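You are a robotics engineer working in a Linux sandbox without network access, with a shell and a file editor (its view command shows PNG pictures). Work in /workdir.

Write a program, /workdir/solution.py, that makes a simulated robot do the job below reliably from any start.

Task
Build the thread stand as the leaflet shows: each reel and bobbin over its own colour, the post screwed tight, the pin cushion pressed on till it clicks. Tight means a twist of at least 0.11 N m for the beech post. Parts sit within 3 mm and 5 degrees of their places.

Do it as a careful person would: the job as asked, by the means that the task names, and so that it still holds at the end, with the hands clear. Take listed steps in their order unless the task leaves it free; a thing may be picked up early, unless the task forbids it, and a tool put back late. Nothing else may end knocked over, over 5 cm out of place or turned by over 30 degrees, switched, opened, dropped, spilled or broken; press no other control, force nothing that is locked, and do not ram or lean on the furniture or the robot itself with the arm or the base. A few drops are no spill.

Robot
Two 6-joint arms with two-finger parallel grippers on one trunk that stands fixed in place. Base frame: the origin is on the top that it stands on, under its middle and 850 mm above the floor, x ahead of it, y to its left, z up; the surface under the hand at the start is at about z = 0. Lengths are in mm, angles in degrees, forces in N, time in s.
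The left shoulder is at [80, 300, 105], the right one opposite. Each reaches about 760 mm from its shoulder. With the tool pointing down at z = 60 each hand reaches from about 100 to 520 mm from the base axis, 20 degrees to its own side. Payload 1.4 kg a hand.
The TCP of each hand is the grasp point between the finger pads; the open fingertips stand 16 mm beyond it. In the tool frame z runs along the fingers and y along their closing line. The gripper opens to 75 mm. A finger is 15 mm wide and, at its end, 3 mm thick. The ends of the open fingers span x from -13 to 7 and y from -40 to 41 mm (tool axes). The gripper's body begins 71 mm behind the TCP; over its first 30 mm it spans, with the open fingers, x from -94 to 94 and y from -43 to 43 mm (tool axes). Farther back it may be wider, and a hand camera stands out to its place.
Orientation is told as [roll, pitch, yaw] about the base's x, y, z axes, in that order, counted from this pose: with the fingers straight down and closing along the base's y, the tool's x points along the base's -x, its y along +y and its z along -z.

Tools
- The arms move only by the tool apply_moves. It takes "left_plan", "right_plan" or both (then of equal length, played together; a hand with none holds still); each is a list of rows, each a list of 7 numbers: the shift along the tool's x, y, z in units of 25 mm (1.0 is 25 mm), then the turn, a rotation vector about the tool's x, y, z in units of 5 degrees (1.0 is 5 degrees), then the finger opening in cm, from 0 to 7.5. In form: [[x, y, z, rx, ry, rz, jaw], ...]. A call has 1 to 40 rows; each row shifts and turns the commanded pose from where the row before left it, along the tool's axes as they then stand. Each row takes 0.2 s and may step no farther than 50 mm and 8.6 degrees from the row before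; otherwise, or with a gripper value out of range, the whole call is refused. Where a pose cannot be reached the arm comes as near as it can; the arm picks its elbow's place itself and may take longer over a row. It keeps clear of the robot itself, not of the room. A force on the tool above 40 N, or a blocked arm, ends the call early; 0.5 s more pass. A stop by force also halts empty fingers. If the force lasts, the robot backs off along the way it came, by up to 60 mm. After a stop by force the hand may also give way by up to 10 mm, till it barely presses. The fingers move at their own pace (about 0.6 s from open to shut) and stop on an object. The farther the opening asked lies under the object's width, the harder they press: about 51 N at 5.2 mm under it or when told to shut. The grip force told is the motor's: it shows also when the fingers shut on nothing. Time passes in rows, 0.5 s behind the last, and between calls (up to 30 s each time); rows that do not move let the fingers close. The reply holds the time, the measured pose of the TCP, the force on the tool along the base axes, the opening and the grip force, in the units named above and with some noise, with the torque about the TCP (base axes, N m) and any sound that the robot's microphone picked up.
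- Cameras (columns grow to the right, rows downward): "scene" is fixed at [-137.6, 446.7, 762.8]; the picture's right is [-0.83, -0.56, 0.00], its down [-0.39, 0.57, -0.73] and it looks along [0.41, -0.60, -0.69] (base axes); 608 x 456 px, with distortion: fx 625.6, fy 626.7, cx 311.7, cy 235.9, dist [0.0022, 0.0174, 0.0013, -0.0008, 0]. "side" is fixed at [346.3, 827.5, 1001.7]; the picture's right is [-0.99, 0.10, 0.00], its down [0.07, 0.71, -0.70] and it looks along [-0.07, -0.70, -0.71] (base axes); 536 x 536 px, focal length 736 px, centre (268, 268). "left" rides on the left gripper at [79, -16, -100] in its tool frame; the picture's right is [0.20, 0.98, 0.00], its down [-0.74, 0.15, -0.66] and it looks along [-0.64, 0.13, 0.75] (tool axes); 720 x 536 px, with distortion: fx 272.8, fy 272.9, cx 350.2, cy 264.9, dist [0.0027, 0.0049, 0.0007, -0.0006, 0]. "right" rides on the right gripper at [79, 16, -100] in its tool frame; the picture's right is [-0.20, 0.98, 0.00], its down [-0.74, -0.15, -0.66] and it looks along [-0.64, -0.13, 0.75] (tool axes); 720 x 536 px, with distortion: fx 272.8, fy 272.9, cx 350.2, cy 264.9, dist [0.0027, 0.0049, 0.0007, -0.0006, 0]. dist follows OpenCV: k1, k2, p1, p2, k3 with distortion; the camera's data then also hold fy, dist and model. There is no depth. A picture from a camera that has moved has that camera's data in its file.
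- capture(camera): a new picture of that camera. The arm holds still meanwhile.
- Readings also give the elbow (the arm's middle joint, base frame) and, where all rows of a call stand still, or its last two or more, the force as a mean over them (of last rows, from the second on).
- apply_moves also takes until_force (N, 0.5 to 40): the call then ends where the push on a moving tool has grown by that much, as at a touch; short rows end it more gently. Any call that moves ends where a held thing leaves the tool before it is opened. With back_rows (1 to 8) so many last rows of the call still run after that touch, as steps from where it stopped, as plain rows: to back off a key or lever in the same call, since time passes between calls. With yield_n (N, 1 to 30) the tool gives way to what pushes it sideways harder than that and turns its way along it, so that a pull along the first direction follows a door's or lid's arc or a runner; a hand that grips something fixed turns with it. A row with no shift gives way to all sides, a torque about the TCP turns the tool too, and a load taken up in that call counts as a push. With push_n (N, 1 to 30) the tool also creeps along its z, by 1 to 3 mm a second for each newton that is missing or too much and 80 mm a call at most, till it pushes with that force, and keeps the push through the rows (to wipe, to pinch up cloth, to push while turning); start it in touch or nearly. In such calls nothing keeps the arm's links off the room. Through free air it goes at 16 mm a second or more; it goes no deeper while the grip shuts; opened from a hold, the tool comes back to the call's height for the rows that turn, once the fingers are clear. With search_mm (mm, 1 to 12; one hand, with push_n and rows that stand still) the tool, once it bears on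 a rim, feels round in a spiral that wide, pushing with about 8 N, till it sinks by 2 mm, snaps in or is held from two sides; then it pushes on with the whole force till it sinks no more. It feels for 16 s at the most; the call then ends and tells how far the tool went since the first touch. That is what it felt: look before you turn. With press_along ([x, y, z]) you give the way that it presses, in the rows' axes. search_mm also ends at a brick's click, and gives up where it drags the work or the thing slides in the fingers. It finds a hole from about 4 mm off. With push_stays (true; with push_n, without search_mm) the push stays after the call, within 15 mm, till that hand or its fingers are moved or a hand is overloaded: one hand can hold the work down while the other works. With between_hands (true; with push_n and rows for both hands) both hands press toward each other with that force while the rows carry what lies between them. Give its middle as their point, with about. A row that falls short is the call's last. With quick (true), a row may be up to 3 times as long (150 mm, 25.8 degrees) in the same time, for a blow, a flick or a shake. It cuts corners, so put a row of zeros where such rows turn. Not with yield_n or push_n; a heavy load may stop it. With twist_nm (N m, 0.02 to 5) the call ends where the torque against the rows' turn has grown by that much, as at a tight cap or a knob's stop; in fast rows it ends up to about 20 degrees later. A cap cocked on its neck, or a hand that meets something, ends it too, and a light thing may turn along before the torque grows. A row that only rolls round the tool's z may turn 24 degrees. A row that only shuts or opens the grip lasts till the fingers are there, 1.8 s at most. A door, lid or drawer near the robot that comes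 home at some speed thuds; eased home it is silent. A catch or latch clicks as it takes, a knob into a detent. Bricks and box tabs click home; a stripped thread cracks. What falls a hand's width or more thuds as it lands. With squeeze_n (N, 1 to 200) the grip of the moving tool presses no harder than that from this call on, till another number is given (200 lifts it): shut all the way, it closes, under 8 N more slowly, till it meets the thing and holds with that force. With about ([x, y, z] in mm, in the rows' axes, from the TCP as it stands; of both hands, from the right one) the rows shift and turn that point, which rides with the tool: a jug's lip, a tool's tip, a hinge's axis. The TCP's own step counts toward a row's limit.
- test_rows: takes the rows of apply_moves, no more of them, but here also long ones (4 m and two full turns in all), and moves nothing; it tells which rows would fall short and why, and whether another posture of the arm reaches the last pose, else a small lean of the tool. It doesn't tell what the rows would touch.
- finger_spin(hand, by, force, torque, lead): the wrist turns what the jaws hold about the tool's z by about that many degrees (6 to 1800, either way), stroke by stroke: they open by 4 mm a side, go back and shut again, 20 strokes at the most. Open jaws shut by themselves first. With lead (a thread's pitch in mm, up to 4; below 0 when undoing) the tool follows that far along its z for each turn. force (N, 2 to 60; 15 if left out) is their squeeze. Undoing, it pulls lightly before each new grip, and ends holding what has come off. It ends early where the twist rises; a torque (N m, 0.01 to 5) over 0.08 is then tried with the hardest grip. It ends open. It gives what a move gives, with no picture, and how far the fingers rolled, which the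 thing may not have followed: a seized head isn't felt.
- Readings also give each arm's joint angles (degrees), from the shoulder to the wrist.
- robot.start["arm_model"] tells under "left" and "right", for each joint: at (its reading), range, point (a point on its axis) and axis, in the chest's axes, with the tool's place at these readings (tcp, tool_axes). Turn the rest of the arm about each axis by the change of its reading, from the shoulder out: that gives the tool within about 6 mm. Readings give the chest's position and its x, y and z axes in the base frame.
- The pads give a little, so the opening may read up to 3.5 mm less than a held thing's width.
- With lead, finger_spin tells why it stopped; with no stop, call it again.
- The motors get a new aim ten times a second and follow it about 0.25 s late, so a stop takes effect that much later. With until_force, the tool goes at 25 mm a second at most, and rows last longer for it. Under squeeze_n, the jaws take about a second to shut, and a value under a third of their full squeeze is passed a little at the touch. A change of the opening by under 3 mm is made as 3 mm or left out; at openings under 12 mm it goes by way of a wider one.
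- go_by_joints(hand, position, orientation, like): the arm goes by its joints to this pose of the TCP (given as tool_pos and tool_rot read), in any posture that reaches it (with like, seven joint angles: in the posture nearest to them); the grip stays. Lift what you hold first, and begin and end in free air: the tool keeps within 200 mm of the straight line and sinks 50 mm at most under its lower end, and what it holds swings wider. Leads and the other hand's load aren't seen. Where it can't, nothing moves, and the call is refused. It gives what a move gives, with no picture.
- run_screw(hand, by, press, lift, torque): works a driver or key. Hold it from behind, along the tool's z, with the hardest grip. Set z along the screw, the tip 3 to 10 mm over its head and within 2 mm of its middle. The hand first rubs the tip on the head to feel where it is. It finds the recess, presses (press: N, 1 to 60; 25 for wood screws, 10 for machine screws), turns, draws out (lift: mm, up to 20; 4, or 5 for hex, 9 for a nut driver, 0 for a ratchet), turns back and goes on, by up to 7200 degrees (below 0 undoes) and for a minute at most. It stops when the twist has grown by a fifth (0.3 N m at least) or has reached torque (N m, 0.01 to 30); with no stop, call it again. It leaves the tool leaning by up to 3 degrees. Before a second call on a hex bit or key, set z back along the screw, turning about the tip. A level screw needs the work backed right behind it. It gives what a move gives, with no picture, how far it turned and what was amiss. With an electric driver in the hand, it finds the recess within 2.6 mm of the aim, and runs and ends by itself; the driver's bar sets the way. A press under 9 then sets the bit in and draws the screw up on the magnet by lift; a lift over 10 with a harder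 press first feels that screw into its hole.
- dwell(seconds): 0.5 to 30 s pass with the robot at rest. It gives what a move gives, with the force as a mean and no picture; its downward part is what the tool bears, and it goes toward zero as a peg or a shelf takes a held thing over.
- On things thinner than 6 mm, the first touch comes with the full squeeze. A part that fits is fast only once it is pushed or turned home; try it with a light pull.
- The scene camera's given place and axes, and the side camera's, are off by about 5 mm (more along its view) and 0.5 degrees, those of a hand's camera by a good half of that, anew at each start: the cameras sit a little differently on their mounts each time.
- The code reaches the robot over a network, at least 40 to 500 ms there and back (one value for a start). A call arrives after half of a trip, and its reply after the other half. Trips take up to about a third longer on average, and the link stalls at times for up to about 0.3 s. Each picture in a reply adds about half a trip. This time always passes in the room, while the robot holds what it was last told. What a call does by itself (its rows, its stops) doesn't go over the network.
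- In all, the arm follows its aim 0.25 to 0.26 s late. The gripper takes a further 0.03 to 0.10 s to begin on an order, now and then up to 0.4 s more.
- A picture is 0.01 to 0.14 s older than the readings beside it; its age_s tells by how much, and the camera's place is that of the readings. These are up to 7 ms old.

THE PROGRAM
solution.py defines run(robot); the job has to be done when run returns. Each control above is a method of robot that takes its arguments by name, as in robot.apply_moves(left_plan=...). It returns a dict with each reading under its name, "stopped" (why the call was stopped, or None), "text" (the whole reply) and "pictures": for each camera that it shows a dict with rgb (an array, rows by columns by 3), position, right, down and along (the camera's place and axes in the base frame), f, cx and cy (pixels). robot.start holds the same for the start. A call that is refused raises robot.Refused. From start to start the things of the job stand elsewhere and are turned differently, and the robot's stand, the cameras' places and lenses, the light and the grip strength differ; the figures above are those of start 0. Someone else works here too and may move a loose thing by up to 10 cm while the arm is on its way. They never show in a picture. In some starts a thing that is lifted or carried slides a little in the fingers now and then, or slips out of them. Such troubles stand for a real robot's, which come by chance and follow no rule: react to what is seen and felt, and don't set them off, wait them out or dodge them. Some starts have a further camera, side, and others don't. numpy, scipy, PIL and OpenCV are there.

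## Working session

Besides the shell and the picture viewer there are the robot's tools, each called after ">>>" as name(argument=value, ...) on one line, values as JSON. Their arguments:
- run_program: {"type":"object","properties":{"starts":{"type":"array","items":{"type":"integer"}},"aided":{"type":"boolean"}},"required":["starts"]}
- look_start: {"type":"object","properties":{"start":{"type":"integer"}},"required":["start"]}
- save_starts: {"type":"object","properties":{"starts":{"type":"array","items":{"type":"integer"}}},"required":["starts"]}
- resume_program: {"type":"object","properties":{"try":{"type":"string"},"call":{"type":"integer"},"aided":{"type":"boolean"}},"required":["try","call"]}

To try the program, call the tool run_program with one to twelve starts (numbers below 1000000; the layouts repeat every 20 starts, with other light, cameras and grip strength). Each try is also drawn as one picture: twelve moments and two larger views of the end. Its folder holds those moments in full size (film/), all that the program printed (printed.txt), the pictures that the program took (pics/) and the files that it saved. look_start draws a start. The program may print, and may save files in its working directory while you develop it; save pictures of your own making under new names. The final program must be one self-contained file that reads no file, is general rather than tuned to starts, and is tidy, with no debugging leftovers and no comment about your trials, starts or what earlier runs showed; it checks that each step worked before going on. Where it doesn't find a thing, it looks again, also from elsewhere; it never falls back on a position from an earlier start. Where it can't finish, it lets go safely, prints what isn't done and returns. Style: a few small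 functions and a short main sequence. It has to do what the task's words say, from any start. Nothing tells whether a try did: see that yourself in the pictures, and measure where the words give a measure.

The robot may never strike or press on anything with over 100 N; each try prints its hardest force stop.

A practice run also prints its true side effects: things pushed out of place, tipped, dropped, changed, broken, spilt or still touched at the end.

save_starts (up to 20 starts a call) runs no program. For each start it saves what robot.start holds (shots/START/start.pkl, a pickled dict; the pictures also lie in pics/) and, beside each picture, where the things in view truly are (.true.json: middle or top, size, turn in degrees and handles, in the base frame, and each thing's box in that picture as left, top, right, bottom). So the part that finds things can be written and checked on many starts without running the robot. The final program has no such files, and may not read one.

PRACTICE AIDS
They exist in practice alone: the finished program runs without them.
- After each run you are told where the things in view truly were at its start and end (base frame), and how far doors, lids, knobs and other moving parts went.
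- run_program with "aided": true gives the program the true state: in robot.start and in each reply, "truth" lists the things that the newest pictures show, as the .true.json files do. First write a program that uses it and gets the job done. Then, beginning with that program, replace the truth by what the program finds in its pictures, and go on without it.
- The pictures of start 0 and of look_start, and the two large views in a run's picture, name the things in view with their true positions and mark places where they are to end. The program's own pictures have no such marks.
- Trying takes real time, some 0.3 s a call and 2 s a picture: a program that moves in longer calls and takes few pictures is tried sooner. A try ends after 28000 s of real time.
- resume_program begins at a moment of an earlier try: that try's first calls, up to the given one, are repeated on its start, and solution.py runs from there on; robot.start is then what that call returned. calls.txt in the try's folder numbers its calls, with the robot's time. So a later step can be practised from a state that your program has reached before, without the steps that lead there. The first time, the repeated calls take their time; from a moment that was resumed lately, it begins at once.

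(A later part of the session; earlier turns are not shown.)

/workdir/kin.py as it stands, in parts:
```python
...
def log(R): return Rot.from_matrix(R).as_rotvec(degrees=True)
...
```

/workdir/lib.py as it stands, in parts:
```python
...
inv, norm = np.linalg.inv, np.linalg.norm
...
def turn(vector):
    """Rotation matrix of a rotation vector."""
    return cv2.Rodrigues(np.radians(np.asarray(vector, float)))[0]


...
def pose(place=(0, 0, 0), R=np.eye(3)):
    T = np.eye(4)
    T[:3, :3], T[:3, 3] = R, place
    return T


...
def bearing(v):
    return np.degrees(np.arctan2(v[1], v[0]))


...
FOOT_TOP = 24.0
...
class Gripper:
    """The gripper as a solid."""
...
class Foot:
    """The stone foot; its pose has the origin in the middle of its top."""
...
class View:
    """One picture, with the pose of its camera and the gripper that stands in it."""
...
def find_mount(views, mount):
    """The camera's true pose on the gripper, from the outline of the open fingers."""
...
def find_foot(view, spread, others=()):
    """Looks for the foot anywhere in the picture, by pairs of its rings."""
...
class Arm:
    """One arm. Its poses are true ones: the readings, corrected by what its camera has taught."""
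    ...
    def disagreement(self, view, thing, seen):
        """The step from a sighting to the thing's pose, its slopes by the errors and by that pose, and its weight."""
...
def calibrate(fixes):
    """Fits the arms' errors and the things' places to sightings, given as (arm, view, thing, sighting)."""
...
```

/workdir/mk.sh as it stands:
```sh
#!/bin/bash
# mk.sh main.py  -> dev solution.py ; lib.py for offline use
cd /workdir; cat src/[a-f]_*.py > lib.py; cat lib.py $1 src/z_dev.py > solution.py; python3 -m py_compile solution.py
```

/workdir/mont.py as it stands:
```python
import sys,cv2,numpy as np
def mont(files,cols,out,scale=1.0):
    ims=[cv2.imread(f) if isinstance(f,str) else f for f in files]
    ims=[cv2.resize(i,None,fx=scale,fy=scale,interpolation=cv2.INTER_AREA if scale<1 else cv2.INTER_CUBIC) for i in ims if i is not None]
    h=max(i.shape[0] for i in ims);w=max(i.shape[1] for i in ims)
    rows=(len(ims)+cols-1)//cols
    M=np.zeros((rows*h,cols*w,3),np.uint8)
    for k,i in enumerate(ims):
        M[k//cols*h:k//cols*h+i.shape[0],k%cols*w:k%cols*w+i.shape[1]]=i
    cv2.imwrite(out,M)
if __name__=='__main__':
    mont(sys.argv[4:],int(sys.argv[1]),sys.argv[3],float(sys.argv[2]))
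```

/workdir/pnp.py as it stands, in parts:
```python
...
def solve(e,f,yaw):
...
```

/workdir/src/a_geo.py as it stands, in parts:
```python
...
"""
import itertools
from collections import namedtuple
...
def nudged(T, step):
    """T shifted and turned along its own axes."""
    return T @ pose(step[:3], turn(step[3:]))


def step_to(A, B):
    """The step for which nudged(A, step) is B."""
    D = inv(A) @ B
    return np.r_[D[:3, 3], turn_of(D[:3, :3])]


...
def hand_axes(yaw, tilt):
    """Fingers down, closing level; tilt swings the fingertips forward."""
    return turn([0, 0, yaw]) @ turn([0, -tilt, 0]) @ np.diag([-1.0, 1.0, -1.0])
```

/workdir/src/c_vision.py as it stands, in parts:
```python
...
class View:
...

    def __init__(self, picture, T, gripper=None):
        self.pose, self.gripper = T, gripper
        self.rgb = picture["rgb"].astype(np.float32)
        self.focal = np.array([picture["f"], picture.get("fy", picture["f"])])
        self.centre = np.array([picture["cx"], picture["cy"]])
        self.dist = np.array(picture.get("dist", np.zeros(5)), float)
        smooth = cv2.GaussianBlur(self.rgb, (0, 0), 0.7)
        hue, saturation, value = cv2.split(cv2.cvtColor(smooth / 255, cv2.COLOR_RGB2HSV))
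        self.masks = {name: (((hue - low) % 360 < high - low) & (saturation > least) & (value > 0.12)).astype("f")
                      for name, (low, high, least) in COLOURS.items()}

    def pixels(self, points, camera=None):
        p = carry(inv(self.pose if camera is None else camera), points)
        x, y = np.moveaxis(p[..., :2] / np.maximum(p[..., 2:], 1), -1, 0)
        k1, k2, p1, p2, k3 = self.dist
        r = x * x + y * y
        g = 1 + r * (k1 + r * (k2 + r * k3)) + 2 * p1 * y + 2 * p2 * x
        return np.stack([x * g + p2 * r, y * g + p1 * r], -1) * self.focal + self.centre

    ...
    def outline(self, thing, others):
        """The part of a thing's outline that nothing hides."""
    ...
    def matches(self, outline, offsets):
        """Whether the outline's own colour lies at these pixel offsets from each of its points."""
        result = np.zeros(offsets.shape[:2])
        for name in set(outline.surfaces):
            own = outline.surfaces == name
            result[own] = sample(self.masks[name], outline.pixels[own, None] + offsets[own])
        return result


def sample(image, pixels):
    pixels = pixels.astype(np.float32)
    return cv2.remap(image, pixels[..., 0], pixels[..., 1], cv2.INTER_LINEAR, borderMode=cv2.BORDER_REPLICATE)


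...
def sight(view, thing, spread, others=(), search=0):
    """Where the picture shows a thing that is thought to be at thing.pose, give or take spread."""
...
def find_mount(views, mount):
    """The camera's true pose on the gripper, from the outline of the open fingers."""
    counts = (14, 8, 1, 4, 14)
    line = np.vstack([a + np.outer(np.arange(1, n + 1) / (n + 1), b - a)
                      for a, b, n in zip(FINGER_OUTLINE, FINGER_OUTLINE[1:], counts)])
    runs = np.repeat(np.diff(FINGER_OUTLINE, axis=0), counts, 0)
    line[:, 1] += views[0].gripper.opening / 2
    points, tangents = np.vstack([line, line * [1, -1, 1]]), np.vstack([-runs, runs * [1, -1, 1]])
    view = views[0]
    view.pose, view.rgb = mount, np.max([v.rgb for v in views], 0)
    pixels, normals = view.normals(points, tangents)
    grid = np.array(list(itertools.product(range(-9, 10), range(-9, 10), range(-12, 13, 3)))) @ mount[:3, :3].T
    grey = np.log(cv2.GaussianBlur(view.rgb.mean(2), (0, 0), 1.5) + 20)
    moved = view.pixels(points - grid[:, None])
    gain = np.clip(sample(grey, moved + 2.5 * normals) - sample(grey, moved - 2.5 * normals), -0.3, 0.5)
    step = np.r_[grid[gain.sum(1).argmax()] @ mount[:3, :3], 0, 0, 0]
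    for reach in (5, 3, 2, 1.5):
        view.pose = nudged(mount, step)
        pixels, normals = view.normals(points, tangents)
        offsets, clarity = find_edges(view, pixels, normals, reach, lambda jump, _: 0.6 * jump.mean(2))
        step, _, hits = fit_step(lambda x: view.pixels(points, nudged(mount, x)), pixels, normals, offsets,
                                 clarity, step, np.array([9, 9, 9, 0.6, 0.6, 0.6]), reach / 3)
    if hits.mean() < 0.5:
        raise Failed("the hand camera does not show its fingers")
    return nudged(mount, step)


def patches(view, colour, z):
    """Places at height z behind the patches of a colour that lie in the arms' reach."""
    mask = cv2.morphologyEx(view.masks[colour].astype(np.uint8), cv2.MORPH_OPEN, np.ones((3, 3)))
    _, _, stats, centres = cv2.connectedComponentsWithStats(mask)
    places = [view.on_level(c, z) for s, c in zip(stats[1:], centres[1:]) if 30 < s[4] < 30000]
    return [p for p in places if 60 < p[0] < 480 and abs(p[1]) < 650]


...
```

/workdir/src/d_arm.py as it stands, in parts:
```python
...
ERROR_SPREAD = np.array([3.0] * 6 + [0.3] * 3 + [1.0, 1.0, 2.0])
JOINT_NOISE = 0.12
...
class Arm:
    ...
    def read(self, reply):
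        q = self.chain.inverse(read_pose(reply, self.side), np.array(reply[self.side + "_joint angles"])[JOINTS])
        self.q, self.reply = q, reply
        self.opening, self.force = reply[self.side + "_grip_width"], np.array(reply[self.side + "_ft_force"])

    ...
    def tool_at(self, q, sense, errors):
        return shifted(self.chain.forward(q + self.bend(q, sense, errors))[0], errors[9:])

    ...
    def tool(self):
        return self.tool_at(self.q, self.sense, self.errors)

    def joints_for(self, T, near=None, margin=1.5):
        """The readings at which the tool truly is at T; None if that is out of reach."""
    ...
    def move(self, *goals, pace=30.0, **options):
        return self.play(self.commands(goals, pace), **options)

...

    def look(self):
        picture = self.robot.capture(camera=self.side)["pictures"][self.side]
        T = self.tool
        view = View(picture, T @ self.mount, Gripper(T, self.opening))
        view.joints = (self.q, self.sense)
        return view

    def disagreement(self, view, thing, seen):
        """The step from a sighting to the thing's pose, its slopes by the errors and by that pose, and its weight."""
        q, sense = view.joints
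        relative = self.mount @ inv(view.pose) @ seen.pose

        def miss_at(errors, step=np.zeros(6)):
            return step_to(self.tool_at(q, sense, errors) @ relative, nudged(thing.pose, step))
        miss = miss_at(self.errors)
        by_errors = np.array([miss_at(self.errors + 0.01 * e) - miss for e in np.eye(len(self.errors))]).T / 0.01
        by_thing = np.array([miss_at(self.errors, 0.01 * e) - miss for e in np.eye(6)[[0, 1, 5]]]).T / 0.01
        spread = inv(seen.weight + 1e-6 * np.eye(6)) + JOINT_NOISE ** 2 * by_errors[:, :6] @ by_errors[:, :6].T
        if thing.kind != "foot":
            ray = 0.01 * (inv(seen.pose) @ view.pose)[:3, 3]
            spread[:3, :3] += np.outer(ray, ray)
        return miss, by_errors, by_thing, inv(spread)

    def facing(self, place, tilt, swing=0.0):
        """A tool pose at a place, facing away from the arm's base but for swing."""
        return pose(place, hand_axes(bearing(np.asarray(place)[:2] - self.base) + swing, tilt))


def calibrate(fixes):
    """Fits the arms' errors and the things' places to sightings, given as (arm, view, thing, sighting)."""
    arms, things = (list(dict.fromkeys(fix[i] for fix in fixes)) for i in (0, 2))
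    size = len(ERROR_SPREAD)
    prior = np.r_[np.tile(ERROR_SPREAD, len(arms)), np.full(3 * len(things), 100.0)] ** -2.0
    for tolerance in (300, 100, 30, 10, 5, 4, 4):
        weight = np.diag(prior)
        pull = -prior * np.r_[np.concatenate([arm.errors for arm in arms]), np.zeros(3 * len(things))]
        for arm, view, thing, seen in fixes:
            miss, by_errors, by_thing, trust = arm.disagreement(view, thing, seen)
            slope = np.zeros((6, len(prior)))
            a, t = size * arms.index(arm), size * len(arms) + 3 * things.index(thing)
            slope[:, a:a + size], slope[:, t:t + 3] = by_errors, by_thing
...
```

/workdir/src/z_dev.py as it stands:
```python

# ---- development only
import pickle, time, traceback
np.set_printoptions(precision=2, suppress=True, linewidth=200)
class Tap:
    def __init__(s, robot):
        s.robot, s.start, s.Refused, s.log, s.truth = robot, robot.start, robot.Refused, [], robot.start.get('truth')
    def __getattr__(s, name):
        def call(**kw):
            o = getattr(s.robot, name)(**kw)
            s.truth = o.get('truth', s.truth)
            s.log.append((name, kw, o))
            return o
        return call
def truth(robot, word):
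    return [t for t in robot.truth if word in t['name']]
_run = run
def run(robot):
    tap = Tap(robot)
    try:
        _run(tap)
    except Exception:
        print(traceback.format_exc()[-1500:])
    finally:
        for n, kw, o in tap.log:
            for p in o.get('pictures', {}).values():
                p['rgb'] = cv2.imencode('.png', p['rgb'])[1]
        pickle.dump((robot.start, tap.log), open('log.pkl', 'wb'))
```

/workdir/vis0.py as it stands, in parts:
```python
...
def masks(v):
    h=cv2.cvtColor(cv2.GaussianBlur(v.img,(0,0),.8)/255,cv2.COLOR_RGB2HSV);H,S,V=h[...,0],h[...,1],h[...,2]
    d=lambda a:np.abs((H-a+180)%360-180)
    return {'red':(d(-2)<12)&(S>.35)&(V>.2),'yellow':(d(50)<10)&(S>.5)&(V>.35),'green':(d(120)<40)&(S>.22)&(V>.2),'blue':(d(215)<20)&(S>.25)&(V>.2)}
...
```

```bash
cd /workdir && cat > t1.py <<'E'
from lib import *
import pickle,time
np.set_printoptions(precision=2,suppress=True,linewidth=200)
class Rb: pass
for s in (0,17,10):
    rb=Rb();rb.start=pickle.load(open(f'shots/{s}/start.pkl','rb'));L=pickle.load(open(f'runs/003_start{s}/log.pkl','rb'))
    foot=Foot();fixes=[];arms=[]
    tr=[[t for t in e['o'].get('truth',[]) if 'foot' in t['name']] for e in L if e['kind']=='cap'];tr=[t[0] for t in tr if t];print(tr[0],tr[-1])
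    for h in('right','left'):
        A=Arm(rb,h);arms.append(A);vs=[]
        E=[e for e in L if e['kind']=='cap' and e['c']==h and e['w']>70]
        A.mount=find_mount([View(e['o']['pictures'][h],None,Gripper(None,75)) for e in E[:3]],A.mount)
        for e in E:
            A.q=e['q'];A.sense=np.clip((e['qc']-e['q'])/.1,-1,1);T=A.tool;v=View(e['o']['pictures'][h],T@A.mount,Gripper(T,75));v.joints=(A.q,A.sense)
            sn=find_foot(v,np.array([20,20,15,4,4,4.]))
            if sn.score>.6 and sn.count>120:
                fixes.append((A,v,foot,sn))
                if foot.pose is None: foot.pose=pose([*sn.pose[:2,3],FOOT_TOP],turn([0,0,bearing(sn.pose[:2,0])]))
    calibrate(fixes);print(s,foot.pose[:3,3],bearing(foot.pose[:2,0]))
    for A,v,t,sn in fixes:
        m,_,_,w=A.disagreement(v,t,sn);print(A.side,v.joints[0].round(),sn.count,m,round(np.sqrt(m@w@m),1),np.sqrt(np.diag(inv(sn.weight))))
    break
E
python3 t1.py
```

```text
{'name': 'stone stand foot', 'centre': [298.0, -52.0, 21.0], 'size': [156.0, 156.0, 41.0], 'yaw': -88.0, 'tilt': 0, 'foot_top_z': [0.0, 41.0]} {'name': 'stone stand foot', 'centre': [298.0, -52.0, 21.0], 'size': [156.0, 156.0, 41.0], 'yaw': -88.0, 'tilt': 0, 'foot_top_z': [0.0, 41.0]}
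0 [277.9  -55.24  24.  ] 1.379287890673377
right [ 52.  23.  77.  69.  87. -20.] 276 [ 0.45 -0.11  0.11 -0.04 -0.01 -0.12] 0.8 [0.11 0.1  0.23 0.23 0.23 0.09]
right [52. 23. 73. 78. 92.  4.] 340 [ 0.47  0.48 -0.21  0.04 -0.2  -0.04] 1.0 [0.1  0.09 0.24 0.25 0.22 0.08]
right [45.  1. 93. 69. 88.  7.] 340 [-0.76 -1.3  -0.04 -0.15  0.21  0.05] 1.7 [0.17 0.17 0.38 0.23 0.22 0.1 ]
right [ 37.   1.  95.  64.  80. -16.] 340 [ 0.4  -0.74 -0.13 -0.15  0.13 -0.31] 1.8 [0.11 0.21 0.33 0.19 0.2  0.09]
right [40.  7. 85. 70. 87. -1.] 317 [ 1.09 -0.13  0.34  0.09 -0.06 -0.19] 1.3 [0.13 0.16 0.36 0.23 0.22 0.09]
right [ 54.  21.  69.  84.  85. -14.] 340 [-0.06  0.    0.01  0.05 -0.03 -0.03] 0.3 [0.12 0.1  0.32 0.27 0.27 0.08]
right [ 53.  19.  70.  84.  87. -21.] 340 [ 0.45  1.02 -0.1   0.21 -0.11 -0.01] 1.2 [0.12 0.12 0.34 0.27 0.29 0.09]
right [40. 10. 88. 59. 94. 21.] 175 [-0.42 -0.29 -0.51  0.47  0.05  0.54] 1.6 [0.36 0.3  0.8  0.49 0.58 0.31]
right [49. 13. 83. 59. 99. 15.] 176 [-1.31  1.35  0.38  0.81  0.34  0.23] 3.1 [0.28 0.32 0.65 0.43 0.53 0.28]
right [37. 13. 76. 77. 97. 16.] 225 [ 1.09 -0.23  0.09 -0.02 -0.19  0.06] 1.4 [0.16 0.18 0.43 0.32 0.31 0.12]
right [38. 15. 81. 75. 95. 23.] 300 [-0.68 -0.99 -0.33 -0.11  0.04  0.3 ] 2.2 [0.12 0.11 0.28 0.24 0.22 0.08]
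right [-0. -6. 88. 77. 89. -1.] 128 [-2.59  1.84 -0.19  0.29  0.36  0.4 ] 2.6 [1.18 1.35 2.26 0.48 1.   0.26]
left [56. 34. 56. 67. 87. -5.] 243 [-0.49 -0.2   1.44 -0.05 -0.06 -0.23] 2.1 [0.16 0.12 0.22 0.29 0.26 0.14]
left [51. 27. 61. 77. 87. -7.] 331 [ 0.62 -0.04  0.13 -0.06 -0.22  0.21] 1.2 [0.09 0.19 0.29 0.2  0.23 0.09]
left [63. 38. 51. 80. 89. -8.] 324 [-0.54  0.3  -0.66  0.03  0.1   0.07] 1.1 [0.12 0.1  0.25 0.2  0.21 0.07]
left [52. 44. 45. 83. 86. -1.] 301 [ 1.21  0.53  0.18  0.07 -0.3   0.36] 2.2 [0.09 0.12 0.23 0.21 0.22 0.07]
left [52. 21. 78. 63. 89. 11.] 325 [-0.48 -0.12  0.1   0.01  0.04 -0.14] 0.8 [0.1  0.15 0.22 0.18 0.19 0.08]
left [63. 32. 62. 74. 99. 18.] 340 [-1.17 -1.75 -0.54 -0.1   0.19 -0.31] 2.7 [0.13 0.09 0.23 0.19 0.17 0.08]
left [55. 31. 60. 75. 94. -6.] 328 [ 0.32  0.13  0.08  0.02 -0.09  0.38] 2.2 [0.09 0.15 0.25 0.19 0.21 0.08]
left [54. 10. 84. 65. 86. -7.] 340 [-0.2   1.42  0.35  0.22 -0.08  0.08] 1.9 [0.18 0.3  0.35 0.19 0.21 0.11]
left [55. 26. 76. 67. 90. -2.] 340 [ 1.2  -0.07 -0.14 -0.02 -0.1   0.14] 1.3 [0.11 0.17 0.22 0.18 0.19 0.09]
left [62. 21. 76. 57. 89. -4.] 288 [ 0.21  0.7  -0.85  0.02 -0.08 -0.11] 1.5 [0.15 0.14 0.24 0.19 0.21 0.1 ]
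left [58. 13. 84. 65. 95. 13.] 340 [-1.1  -0.98 -0.23 -0.12  0.19 -0.45] 2.5 [0.21 0.24 0.33 0.19 0.19 0.1 ]
```

```bash
cd /workdir && ls runs/003_start17/pics/*.png | tail -22; python3 mont.py 3 0.6 v/m1.png runs/003_start17/pics/{000_left,000_right,082_right,084_right,086_right,089_right,143_left,146_left,148_left}.png
```

```text
runs/003_start17/pics/110_left.png
runs/003_start17/pics/113_left.png
runs/003_start17/pics/115_left.png
runs/003_start17/pics/117_left.png
runs/003_start17/pics/118_scene.png
runs/003_start17/pics/119_side.png
runs/003_start17/pics/121_left.png
runs/003_start17/pics/123_left.png
runs/003_start17/pics/126_left.png
runs/003_start17/pics/128_left.png
runs/003_start17/pics/130_left.png
runs/003_start17/pics/133_left.png
runs/003_start17/pics/135_left.png
runs/003_start17/pics/137_left.png
runs/003_start17/pics/138_scene.png
runs/003_start17/pics/139_side.png
runs/003_start17/pics/143_left.png
runs/003_start17/pics/146_left.png
runs/003_start17/pics/148_left.png
runs/003_start17/pics/150_left.png
runs/003_start17/pics/152_left.png
runs/003_start17/pics/154_left.png
```

View /workdir/v/m1.png

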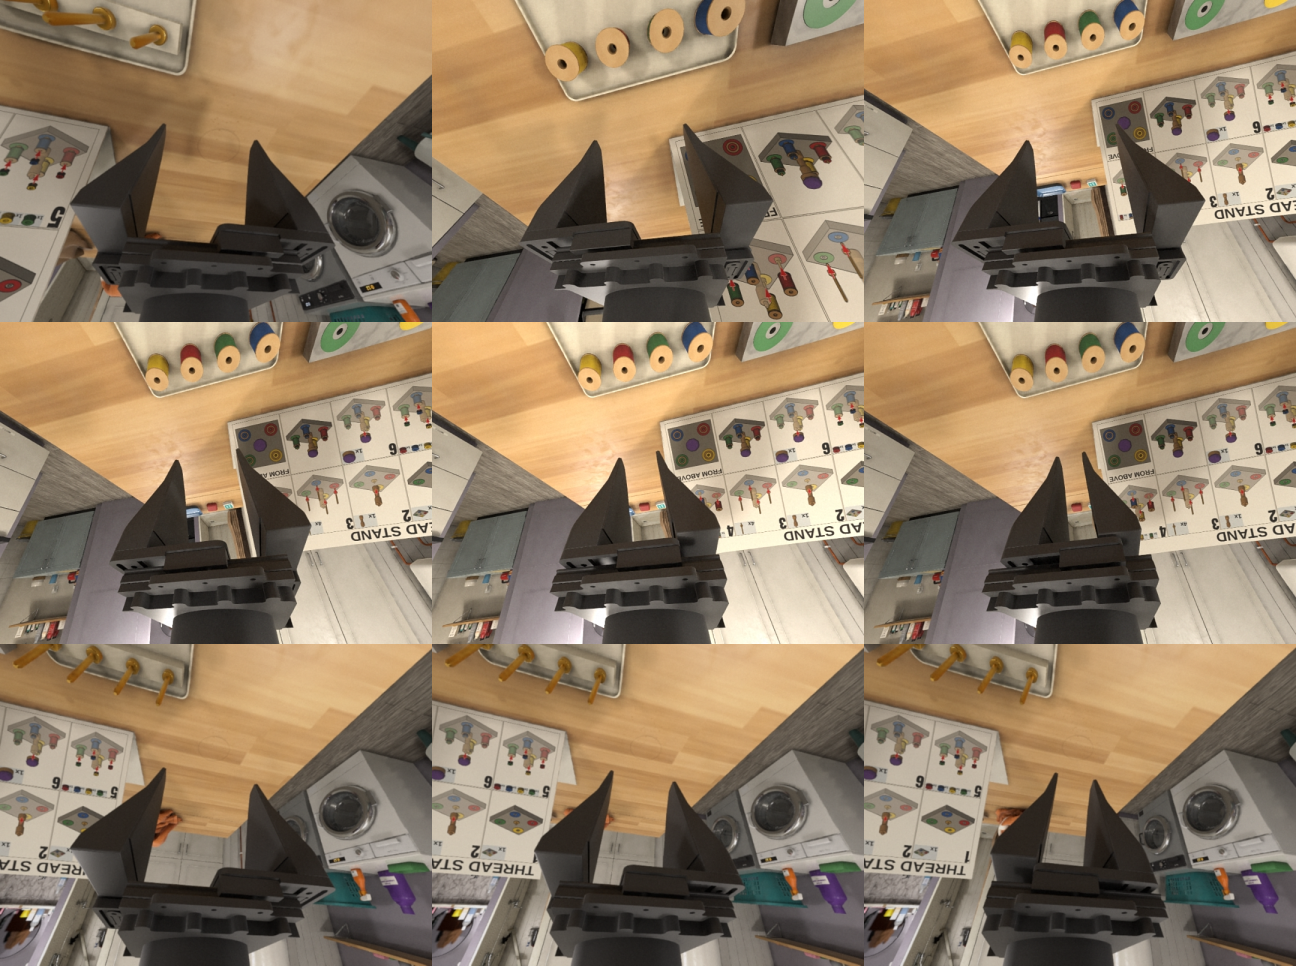

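```bash
cd /workdir && cat > t2.py <<'E'
import pickle,numpy as np
np.set_printoptions(precision=2,suppress=True,linewidth=200)
L=pickle.load(open('runs/003_start17/log.pkl','rb'))
for i,e in enumerate(L[:40]):
    print(i,e['kind'],e['h'],'cmd',e['qc'],'q',e['q'],'lag',e['qc']-e['q'], e['o'].get('t'))
print(L[5]['o']['text'])
print(L[5]['o'].keys())
E
python3 t2.py; sed -n 1,200p runs/003_start17/solution.py | grep -n "def run" -A45 | head -80
```

```text
0 move right cmd [ 1.    8.02 78.59 73.39 90.    0.  ] q [ 0.8   8.84 77.71 74.44 89.5   0.57] lag [ 0.2  -0.83  0.88 -1.05  0.51 -0.56] 1.7
1 move right cmd [ 0.01 -5.49 87.61 77.88 90.    0.  ] q [ 0.33 -4.88 86.84 77.14 89.52  0.3 ] lag [-0.32 -0.61  0.77  0.74  0.48 -0.3 ] 3.6
2 move right cmd [46.17  3.37 91.77 59.86 90.    0.  ] q [46.02  2.71 90.84 61.14 89.52  0.47] lag [ 0.15  0.65  0.94 -1.28  0.48 -0.47] 7.0
3 move right cmd [46.47  3.67 92.07 60.16 90.3   0.3 ] q [46.13  2.98 91.29 60.72 89.62  0.47] lag [ 0.35  0.69  0.78 -0.57  0.68 -0.17] 8.3
4 move right cmd [46.77  3.97 92.37 60.46 90.6   0.6 ] q [46.45  3.24 91.94 60.71 89.93  0.5 ] lag [ 0.32  0.73  0.43 -0.25  0.68  0.1 ] 9.5
5 move right cmd [47.07  4.27 92.67 60.76 90.9   0.9 ] q [46.75  3.46 91.92 60.82 90.26  0.59] lag [ 0.33  0.81  0.76 -0.06  0.64  0.31] 10.7
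6 move right cmd [47.37  4.57 92.97 61.06 91.2   1.2 ] q [47.08  3.88 92.02 60.8  90.59  0.9 ] lag [0.29 0.68 0.96 0.26 0.61 0.3 ] 11.9
7 move right cmd [47.67  4.87 93.27 61.36 91.5   1.5 ] q [47.31  3.89 92.71 60.81 90.84  1.3 ] lag [0.36 0.98 0.56 0.55 0.66 0.2 ] 13.2
8 move right cmd [47.97  5.17 93.57 61.66 91.8   1.8 ] q [47.72  4.23 92.96 60.83 91.23  1.31] lag [0.25 0.94 0.62 0.83 0.57 0.49] 14.4
9 move right cmd [48.27  5.47 93.87 61.96 92.1   2.1 ] q [47.93  4.69 92.98 61.36 91.49  1.8 ] lag [0.34 0.77 0.9  0.59 0.61 0.3 ] 15.6
10 move right cmd [48.57  5.77 94.17 62.26 92.4   2.4 ] q [48.16  5.13 93.2  61.72 91.67  2.13] lag [0.41 0.64 0.98 0.54 0.73 0.28] 16.8
11 move right cmd [48.27  5.47 93.87 61.96 92.1   2.1 ] q [48.17  5.1  93.25 61.7  91.71  2.23] lag [ 0.1   0.37  0.62  0.26  0.39 -0.12] 18.0
12 move right cmd [47.97  5.17 93.57 61.66 91.8   1.8 ] q [48.08  5.11 93.24 61.69 91.68  2.14] lag [-0.11  0.06  0.33 -0.04  0.12 -0.34] 19.3
13 move right cmd [47.67  4.87 93.27 61.36 91.5   1.5 ] q [47.88  5.03 93.35 61.56 91.58  1.85] lag [-0.2  -0.16 -0.07 -0.2  -0.08 -0.35] 20.5
14 move right cmd [47.37  4.57 92.97 61.06 91.2   1.2 ] q [47.86  5.06 93.27 61.6  91.67  1.56] lag [-0.49 -0.49 -0.3  -0.55 -0.47 -0.36] 21.7
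15 move right cmd [47.07  4.27 92.67 60.76 90.9   0.9 ] q [47.57  4.99 93.29 61.45 91.58  1.56] lag [-0.5  -0.72 -0.61 -0.7  -0.68 -0.66] 22.9
16 move right cmd [46.77  3.97 92.37 60.46 90.6   0.6 ] q [47.17  4.85 93.08 61.08 91.28  1.  ] lag [-0.4  -0.88 -0.71 -0.63 -0.68 -0.4 ] 24.1
17 move right cmd [46.47  3.67 92.07 60.16 90.3   0.3 ] q [46.87  4.68 92.97 60.85 90.91  0.53] lag [-0.4  -1.02 -0.89 -0.7  -0.61 -0.23] 25.4
18 move right cmd [46.17  3.37 91.77 59.86 90.    0.  ] q [46.63  4.67 92.38 60.84 90.7   0.49] lag [-0.46 -1.31 -0.61 -0.99 -0.7  -0.49] 26.7
19 move right cmd [45.87  3.07 91.47 59.56 89.7  -0.3 ] q [46.18  3.85 92.46 60.08 90.19 -0.02] lag [-0.31 -0.79 -0.99 -0.52 -0.49 -0.28] 27.9
20 move right cmd [45.57  2.77 91.17 59.26 89.4  -0.6 ] q [46.02  3.8  92.25 60.05 90.11  0.01] lag [-0.44 -1.03 -1.07 -0.8  -0.71 -0.61] 29.1
21 move right cmd [45.87  3.07 91.47 59.56 89.7  -0.3 ] q [46.09  3.81 92.08 60.01 90.16 -0.1 ] lag [-0.22 -0.74 -0.6  -0.46 -0.45 -0.19] 30.4
22 move right cmd [46.17  3.37 91.77 59.86 90.    0.  ] q [46.27  3.86 92.02 60.02 90.19 -0.03] lag [-0.1  -0.49 -0.25 -0.16 -0.19  0.03] 31.7
23 move right cmd [46.47  3.67 92.07 60.16 90.3   0.3 ] q [46.35  3.87 92.03 60.   90.18 -0.05] lag [ 0.12 -0.21  0.05  0.16  0.12  0.35] 32.9
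24 move right cmd [46.77  3.97 92.37 60.46 90.6   0.6 ] q [46.4   3.81 92.12 59.97 90.22  0.27] lag [0.37 0.16 0.26 0.49 0.38 0.33] 34.1
25 move right cmd [47.07  4.27 92.67 60.76 90.9   0.9 ] q [46.68  3.84 92.13 60.03 90.32  0.26] lag [0.39 0.42 0.54 0.73 0.59 0.64] 35.3
26 move right cmd [47.37  4.57 92.97 61.06 91.2   1.2 ] q [47.07  3.81 92.46 60.13 90.65  0.79] lag [0.31 0.76 0.51 0.93 0.55 0.41] 36.6
27 move right cmd [ 52.16  24.54  74.52  70.43  86.9  -21.05] q [ 51.78  23.77  75.49  69.66  87.36 -20.23] lag [ 0.38  0.77 -0.97  0.77 -0.46 -0.82] 42.6
28 cap right cmd [ 52.16  24.54  74.52  70.43  86.9  -21.05] q [ 51.78  23.77  75.49  69.66  87.36 -20.23] lag [ 0.38  0.77 -0.97  0.77 -0.46 -0.82] None
29 move right cmd [ 43.16   7.04  91.5   57.21 100.72  23.36] q [43.53  8.31 90.41 58.28 99.83 22.55] lag [-0.36 -1.27  1.09 -1.07  0.89  0.81] 46.4
30 cap right cmd [ 43.16   7.04  91.5   57.21 100.72  23.36] q [43.53  8.31 90.41 58.28 99.83 22.55] lag [-0.36 -1.27  1.09 -1.07  0.89  0.81] None
31 move right cmd [52.17 25.26 70.87 79.24 91.38  2.63] q [51.96 24.62 71.35 78.85 92.2   3.24] lag [ 0.22  0.64 -0.47  0.39 -0.82 -0.61] 49.5
32 cap right cmd [52.17 25.26 70.87 79.24 91.38  2.63] q [51.96 24.62 71.35 78.85 92.2   3.24] lag [ 0.22  0.64 -0.47  0.39 -0.82 -0.61] None
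33 move right cmd [44.25  1.15 92.87 68.38 86.62  7.7 ] q [44.58  1.85 92.07 69.12 87.46  7.17] lag [-0.33 -0.71  0.8  -0.74 -0.83  0.52] 51.9
34 cap right cmd [44.25  1.15 92.87 68.38 86.62  7.7 ] q [44.58  1.85 92.07 69.12 87.46  7.17] lag [-0.33 -0.71  0.8  -0.74 -0.83  0.52] None
35 move right cmd [ 37.13   1.99  94.66  64.21  78.93 -16.45] q [ 37.61   1.7   94.04  64.83  79.85 -15.48] lag [-0.48  0.29  0.63 -0.63 -0.92 -0.97] 54.2
36 cap right cmd [ 37.13   1.99  94.66  64.21  78.93 -16.45] q [ 37.61   1.7   94.04  64.83  79.85 -15.48] lag [-0.48  0.29  0.63 -0.63 -0.92 -0.97] None
37 move right cmd [ 52.62  -2.05 102.09  57.46  93.99  19.66] q [ 52.3   -1.02 101.3   58.12  93.17  18.78] lag [ 0.32 -1.03  0.79 -0.66  0.82  0.89] 56.7
38 cap right cmd [ 52.62  -2.05 102.09  57.46  93.99  19.66] q [ 52.3   -1.02 101.3   58.12  93.17  18.78] lag [ 0.32 -1.03  0.79 -0.66  0.82  0.89] None
39 move right cmd [40.23  8.16 83.51 70.56 86.34 -1.94] q [40.45  7.36 84.49 69.6  87.03 -1.09] lag [-0.22  0.8  -0.98  0.96 -0.69 -0.84] 59.0
66:def run(robot):
67-    np.set_printoptions(precision=2,suppress=True,linewidth=200)
68-    rng=np.random.default_rng(1)
69-    L=Arm(robot,'left');R=Arm(robot,'right')
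70-    f=np.array([t['centre'] for t in robot.start['truth'] if 'foot' in t['name']][0])
71-    for A in (R,L):
72-        home=np.r_[BASE[A.h]+[270,0],220]
73-        A.go(np.r_[A.p[:2],200],ori(A.radial(A.p),20))
74-        A.go(home,ori(0,20))
75-        p=np.r_[f[:2],170];A.go(p,ori(A.radial(p),25))
76-        q0=A.qc.copy()
77-        if A is R:
78-          for k in [1,2,3,4,5,6,7,8,7,6,5,4,3,2,1,0,-1,-2,-1,0,1,2,3,4]:
79-            A.goq(q0+k*0.3);print(A.qc-q0,A.q()-q0,A.o['t'])
80-          A.o=robot.dwell(seconds=3);print(A.q()-q0)
81-        n=0
82-        while n<16:
83-            p=np.r_[f[:2]+rng.uniform(-55,55,2),rng.uniform(110,190)];Rr=ori(A.radial(p)+rng.uniform(-25,25),rng.uniform(0,35),rng.uniform(-6,6))
84-            if not A.ok(p,Rr): continue
85-            n+=1;A.go(p,Rr);A.cap()
86-            if n%8==0: A.cap('scene');A.cap('side')
87-        A.go(np.r_[A.p[:2],190],ori(A.radial(A.p),35))
88-        A.go(home,ori(0,20))
89-        for j in (7.5,5,3,2,1,0):
90-            A.grip(j);A.cap();print(j,A.o[A.h+'_grip_width'],A.o['t'])
91-        A.grip(7.5)
92-    pickle.dump(LOG,open('log.pkl','wb'))Traceback (most recent call last):
  File "/workdir/t2.py", line 6, in <module>
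    print(L[5]['o']['text'])
          ~~~~~~~~~^^^^^^^^
KeyError: 'text'
```

```bash
cd /workdir && python3 - <<'E'
s=open('src/d_arm.py').read()
i=s.index('    def look(self):')
s=s[:i]+'''    def look(self):
        view = View(self.robot.capture(camera=self.side)["pictures"][self.side])
        view.arm, view.joints, view.opening = self, (self.q, self.sense), self.opening
        return self.locate(view)

    def locate(self, view):
        """Gives one of this arm's views the camera pose that the present calibration says."""
        view.gripper = Gripper(self.tool_at(*view.joints, self.errors), view.opening)
        view.pose = view.gripper.pose @ self.mount
        return view

    def facing(self, place, tilt, swing=0.0):
        """A tool pose at a place, facing away from the arm's base but for swing."""
        return pose(place, hand_axes(bearing(np.asarray(place)[:2] - self.base) + swing, tilt))


class Fix:
    """A sighting of a thing at rest, kept for the calibration."""

    def __init__(self, view, thing, seen):
        self.arm, self.joints, self.thing = view.arm, view.joints, thing
        self.in_tool = inv(view.gripper.pose) @ seen.pose
        ray = np.r_[(inv(seen.pose) @ view.pose)[:3, 3], 0, 0, 0] * (0.002 if thing.kind == "foot" else 0.01)
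        self.spread = inv(seen.weight + 1e-6 * np.eye(6)) + np.outer(ray, ray)

    def miss(self, errors, step=np.zeros(6)):
        return step_to(self.arm.tool_at(*self.joints, errors) @ self.in_tool, nudged(self.thing.pose, step))

    def linearised(self):
        """The miss, its slopes by the arm's errors and by the thing's place, and its weight."""
        errors = self.arm.errors
        miss = self.miss(errors)
        by_errors = np.array([self.miss(errors + 0.01 * e) - miss for e in np.eye(len(errors))]).T / 0.01
        by_place = np.array([self.miss(errors, 0.01 * e) - miss for e in np.eye(6)[[0, 1, 5]]]).T / 0.01
        return miss, by_errors, by_place, inv(self.spread + JOINT_NOISE ** 2 * by_errors[:, :6] @ by_errors[:, :6].T)


def calibrate(fixes):
    """Fits the arms' errors and the things' places to the fixes."""
    arms, things = list({fix.arm: 0 for fix in fixes}), list({fix.thing: 0 for fix in fixes})
    size, split = len(ERROR_SPREAD), len(ERROR_SPREAD) * len(arms)
    prior = np.r_[np.tile(ERROR_SPREAD, len(arms)), np.full(3 * len(things), 100.0)] ** -2.0
    for tolerance in (200, 30, 10, 5, 4, 4):
        weight = np.diag(prior)
        pull = -prior * np.r_[np.concatenate([arm.errors for arm in arms]), np.zeros(3 * len(things))]
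        for fix in fixes:
            miss, by_errors, by_place, trust = fix.linearised()
            slope = np.zeros((6, len(prior)))
            a, t = size * arms.index(fix.arm), split + 3 * things.index(fix.thing)
            slope[:, a:a + size], slope[:, t:t + 3] = by_errors, by_place
            trust = trust / (1 + miss @ trust @ miss / tolerance ** 2)
            weight += slope.T @ trust @ slope
            pull -= slope.T @ trust @ miss
        change = np.linalg.solve(weight, pull)
        for arm, step in zip(arms, change[:split].reshape(-1, size)):
            arm.errors = arm.errors + step
        for thing, (x, y, yaw) in zip(things, change[split:].reshape(-1, 3)):
            thing.pose = nudged(thing.pose, [x, y, 0, 0, 0, yaw])
'''
open('src/d_arm.py','w').write(s)
s=open('src/c_vision.py').read()
s=s.replace('''    def __init__(self, picture, T, gripper=None):
        self.pose, self.gripper = T, gripper
''','''    def __init__(self, picture):
        self.pose = self.gripper = None
''')
s=s.replace('''(value > 0.12)).astype("f")''','''(value > 0.12)) * np.uint8(255)''')
s=s.replace('''result[own] = sample(self.masks[name], outline.pixels[own, None] + offsets[own])''','''result[own] = sample(self.masks[name], outline.pixels[own, None] + offsets[own]) / 255''')
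s=s.replace("view.masks[colour].astype(np.uint8)","view.masks[colour]")
s=s.replace('''    view = views[0]
    view.pose''','''    view = copy.copy(views[0])
    view.pose''')
s=s.replace("views[0].gripper.opening","views[0].opening")
open('src/c_vision.py','w').write(s)
s=open('src/a_geo.py').read()
s=s.replace("import itertools","import copy\nimport itertools")
open('src/a_geo.py','w').write(s)
E
cat > x1.py <<'E'

def run(robot):
    arms = [Arm(robot, s) for s in ("right", "left")]
    foot, fixes = Foot(), []
    def over(arm, radius, angle, z, tilt, swing=0):
        angle *= -np.sign(arm.base[1])
        return arm.facing(np.r_[arm.base + radius * turn([0, 0, angle])[:2, 0], z], tilt, swing)
    for arm in arms:
        arm.move(arm.facing(np.r_[arm.tool[:2, 3], 175], 12), over(arm, 250, 0, 180, 8))
    for arm in arms:
        views = []
        for a in [(250, 0, 180, 8), (220, 25, 175, 5), (250, 50, 180, 10), (300, 50, 175, 15,15)]:
            arm.move(over(arm, *a)); views.append(arm.look())
        arm.mount = find_mount(views, arm.mount)
        for v in views:
            seen = find_foot(arm.locate(v), np.array([20, 20, 15, 4, 4, 4.]))
            print(arm.side, round(seen.score, 2), seen.count)
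            if seen.score > .7 and seen.count > 120:
                fixes.append(Fix(v, foot, seen))
                if foot.pose is None:
                    foot.pose = pose([*seen.pose[:2, 3], FOOT_TOP], turn([0, 0, bearing(seen.pose[:2, 0])]))
        calibrate(fixes)
        for ahead, side, z, tilt, swing in [(30, 40, 170, 15, 20), (70, -40, 150, 28, -25), (20, -30, 110, 18, 25), (40, 30, 100, 25, -20), (90, 0, 120, 40, 0), (-10, 0, 110, 8, 0)]:
            R = turn([0, 0, bearing(foot.pose[:2, 3] - arm.base) + swing])
            T = arm.facing(np.r_[foot.pose[:2, 3] + R[:2, :2] @ [-ahead, side], z], tilt, swing)
            if arm.joints_for(T, margin=4) is None:
                print('skip', tilt); continue
            arm.move(T); v = arm.look()
            seen = sight(v, foot, [8, 8, 8, 2, 2, 2], search=15)
            print(round(seen.score, 2), seen.count, step_to(foot.pose, seen.pose) if seen.count else None, step_to(T, arm.tool))
            if seen.score > .7:
                fixes.append(Fix(v, foot, seen)); calibrate(fixes)
        print(arm.errors, foot.pose[:3, 3])
        arm.move(arm.facing(np.r_[arm.tool[:2, 3], 190], 30))
        words = ['reel', 'bobbin'] if arm.side == 'right' else ['post', 'cushion', 'spindle']
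        for w in words:
            ts = [t for t in robot.start['truth'] if w in t['name'] and 'tray' not in t['name']]
            c = np.mean([t['centre'] for t in ts], 0)
            for ahead, z, tilt, swing in [(10, 170, 10, 0), (60, 160, 30, 30), (60, 150, 30, -30), (110, 140, 50, 0)]:
                R = turn([0, 0, bearing(c[:2] - arm.base) + swing])
                if arm.side == 'right': z -= 60
                T = arm.facing(np.r_[c[:2] + R[:2, :2] @ [-ahead, 0], z], tilt, swing)
                if arm.joints_for(T, margin=4) is None:
                    print('skip', w, tilt); continue
                arm.move(T); v = arm.look()
        arm.move(arm.facing(np.r_[arm.tool[:2, 3], 190], 30), over(arm, 250, 0, 180, 8))
    pickle.dump([(a.errors, a.mount) for a in arms] + [foot.pose], open('cal.pkl', 'wb'))
E
python3 - <<'E'
s=open('/workdir/src/z_dev.py').read()
s=s.replace("_run = run","""_look = Arm.look
VIEWS = []
def look(self):
    v = _look(self)
    VIEWS.append((len(self.robot.log) - 1, self.side, v.joints, v.opening, v.gripper.pose, v.pose))
    return v
Arm.look = look
_run = run""").replace("pickle.dump((robot.start, tap.log), open('log.pkl', 'wb'))","pickle.dump((robot.start, tap.log, VIEWS), open('log.pkl', 'wb'))")
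open('/workdir/src/z_dev.py','w').write(s)
E
./mk.sh x1.py
```

```text
(no output)
```

>>> run_program(starts=[17], aided=true)

```text
start 17: the program ran to its end; ended at 126 s after 84 calls; force stops 0; side effects: none; picture: runs/004_start17/film.png
truly, at the start (base frame, mm): stone stand foot middle [300.0, -50.0, 21.0], turned -90.0 degrees; brass spindle middle [345.0, 232.0, 53.0], turned -90.0 degrees; red cotton reel middle [335.0, -300.0, 25.0], turned -90.0 degrees; red machine bobbin middle [265.0, -250.0, 10.0], turned -90.0 degrees; brass spindle middle [345.0, 187.0, 53.0], turned -90.0 degrees; blue cotton reel middle [335.0, -198.0, 25.0], turned -90.0 degrees; blue machine bobbin middle [265.0, -352.0, 10.0], turned -90.0 degrees; brass spindle middle [345.0, 143.0, 53.0], turned -90.0 degrees; yellow cotton reel middle [335.0, -352.0, 25.0], turned -90.0 degrees; yellow machine bobbin middle [265.0, -199.0, 10.0], turned -90.0 degrees; brass spindle middle [345.0, 97.0, 53.0], turned -90.0 degrees; green cotton reel middle [335.0, -249.0, 25.0], turned -90.0 degrees; green machine bobbin middle [265.0, -301.0, 10.0], turned -90.0 degrees; beech post middle [268.0, 210.0, 58.0], turned -90.0 degrees; purple pin cushion middle [268.0, 125.0, 22.0], turned -90.0 degrees; reel tray middle [300.0, -275.0, 6.0], turned -90.0 degrees
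truly, at the end (base frame, mm): stone stand foot middle [300.0, -50.0, 21.0], turned -90.0 degrees; brass spindle middle [345.0, 232.0, 53.0], turned -90.0 degrees; red cotton reel middle [335.0, -300.0, 25.0], turned -90.0 degrees; red machine bobbin middle [265.0, -250.0, 10.0], turned -90.0 degrees; brass spindle middle [345.0, 187.0, 53.0], turned -90.0 degrees; blue cotton reel middle [335.0, -198.0, 25.0], turned -90.0 degrees; blue machine bobbin middle [265.0, -352.0, 10.0], turned -90.0 degrees; brass spindle middle [345.0, 143.0, 53.0], turned -90.0 degrees; yellow cotton reel middle [335.0, -352.0, 25.0], turned -90.0 degrees; yellow machine bobbin middle [265.0, -199.0, 10.0], turned -90.0 degrees; brass spindle middle [345.0, 97.0, 53.0], turned -90.0 degrees; green cotton reel middle [335.0, -249.0, 25.0], turned -90.0 degrees; green machine bobbin middle [265.0, -301.0, 10.0], turned -90.0 degrees; beech post middle [268.0, 210.0, 58.0], turned -90.0 degrees; purple pin cushion middle [268.0, 125.0, 22.0], turned -90.0 degrees; spindle tray middle [300.0, 165.0, 13.0], turned -90.0 degrees
right 1.0 128
right 1.0 289
right 0.99 334
right 1.0 340
1.0 340 [-0.29  1.52  0.7   0.4   0.15 -0.24] [-0.38 -0.82  2.04 -0.02  0.28  0.38]
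1.0 340 [0.58 1.09 1.76 0.57 0.12 0.19] [-0.26 -0.04 -1.31 -0.11 -0.11 -0.21]
0.99 319 [-1.33  1.39  0.42 -0.06  0.27 -0.18] [ 0.9   0.96  1.47 -0.13  0.5  -0.07]
1.0 340 [-0.26  0.11  1.05  0.17  0.03  0.37] [ 1.56 -0.04  0.12 -0.05  0.33 -0.4 ]
1.0 340 [ 0.18 -0.98 -1.13  0.16  0.1  -0.57] [ 0.3   0.72 -2.07  0.15 -0.27 -0.11]
1.0 301 [ 0.54  2.32  0.31  0.35 -0.15  0.24] [ 0.76  0.68  1.96 -0.68 -0.05 -0.74]
[ 0.   -0.49  0.16  0.2  -1.03  1.37  0.07  0.25  0.   -0.   -0.    0.2 ] [295.3  -47.21  24.  ]
skip bobbin 50
left 0.0 0
left 1.0 337
left 0.97 305
left 0.98 295
1.0 320 [ 0.55  0.04  0.36 -0.03  0.22  0.03] [-0.4   0.27  0.7  -0.18  0.34 -0.02]
1.0 340 [ 0.28 -0.59  1.32 -0.03  0.09  0.11] [ 0.61  0.63  0.29  0.12  0.17 -0.31]
1.0 340 [ 0.66  0.44 -0.42  0.13  0.06 -0.21] [ 0.16  1.37  0.35 -0.23  0.    0.19]
1.0 333 [-1.08  0.39 -0.11  0.07  0.12  0.25] [ 1.86  0.69  2.05  0.12  0.48 -0.28]
1.0 340 [-0.51 -0.3   0.48 -0.01 -0.13 -0.25] [-0.18  0.72 -2.28 -0.06 -0.11  0.11]
1.0 296 [ 2.3  -2.07  0.19 -0.5  -0.01  0.24] [-0.66  1.32  1.14 -0.15 -0.08 -0.55]
[ 0.63 -0.16 -0.5  -0.39  0.72  2.    0.03  0.17 -0.11 -0.02  0.88 -1.1 ] [299.12 -52.85  24.  ]
```

```bash
cd /workdir && ls runs/004_start17/pics/*.png | xargs -n1 basename | tr '\n' ' '; P=runs/004_start17/pics; python3 mont.py 3 0.62 v/m1.png $(ls $P/*left.png | tail -12)
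```

```text
000_left.png 000_right.png 000_scene.png 000_side.png 005_right.png 007_right.png 010_right.png 012_right.png 015_right.png 017_right.png 020_right.png 022_right.png 025_right.png 027_right.png 031_right.png 034_right.png 036_right.png 039_right.png 041_right.png 044_right.png 046_right.png 050_left.png 052_left.png 055_left.png 057_left.png 060_left.png 062_left.png 065_left.png 067_left.png 070_left.png 072_left.png 076_left.png 079_left.png 081_left.png 083_left.png 086_left.png 089_left.png 091_left.png 094_left.png 096_left.png 098_left.png 101_left.png 103_left.png 
```

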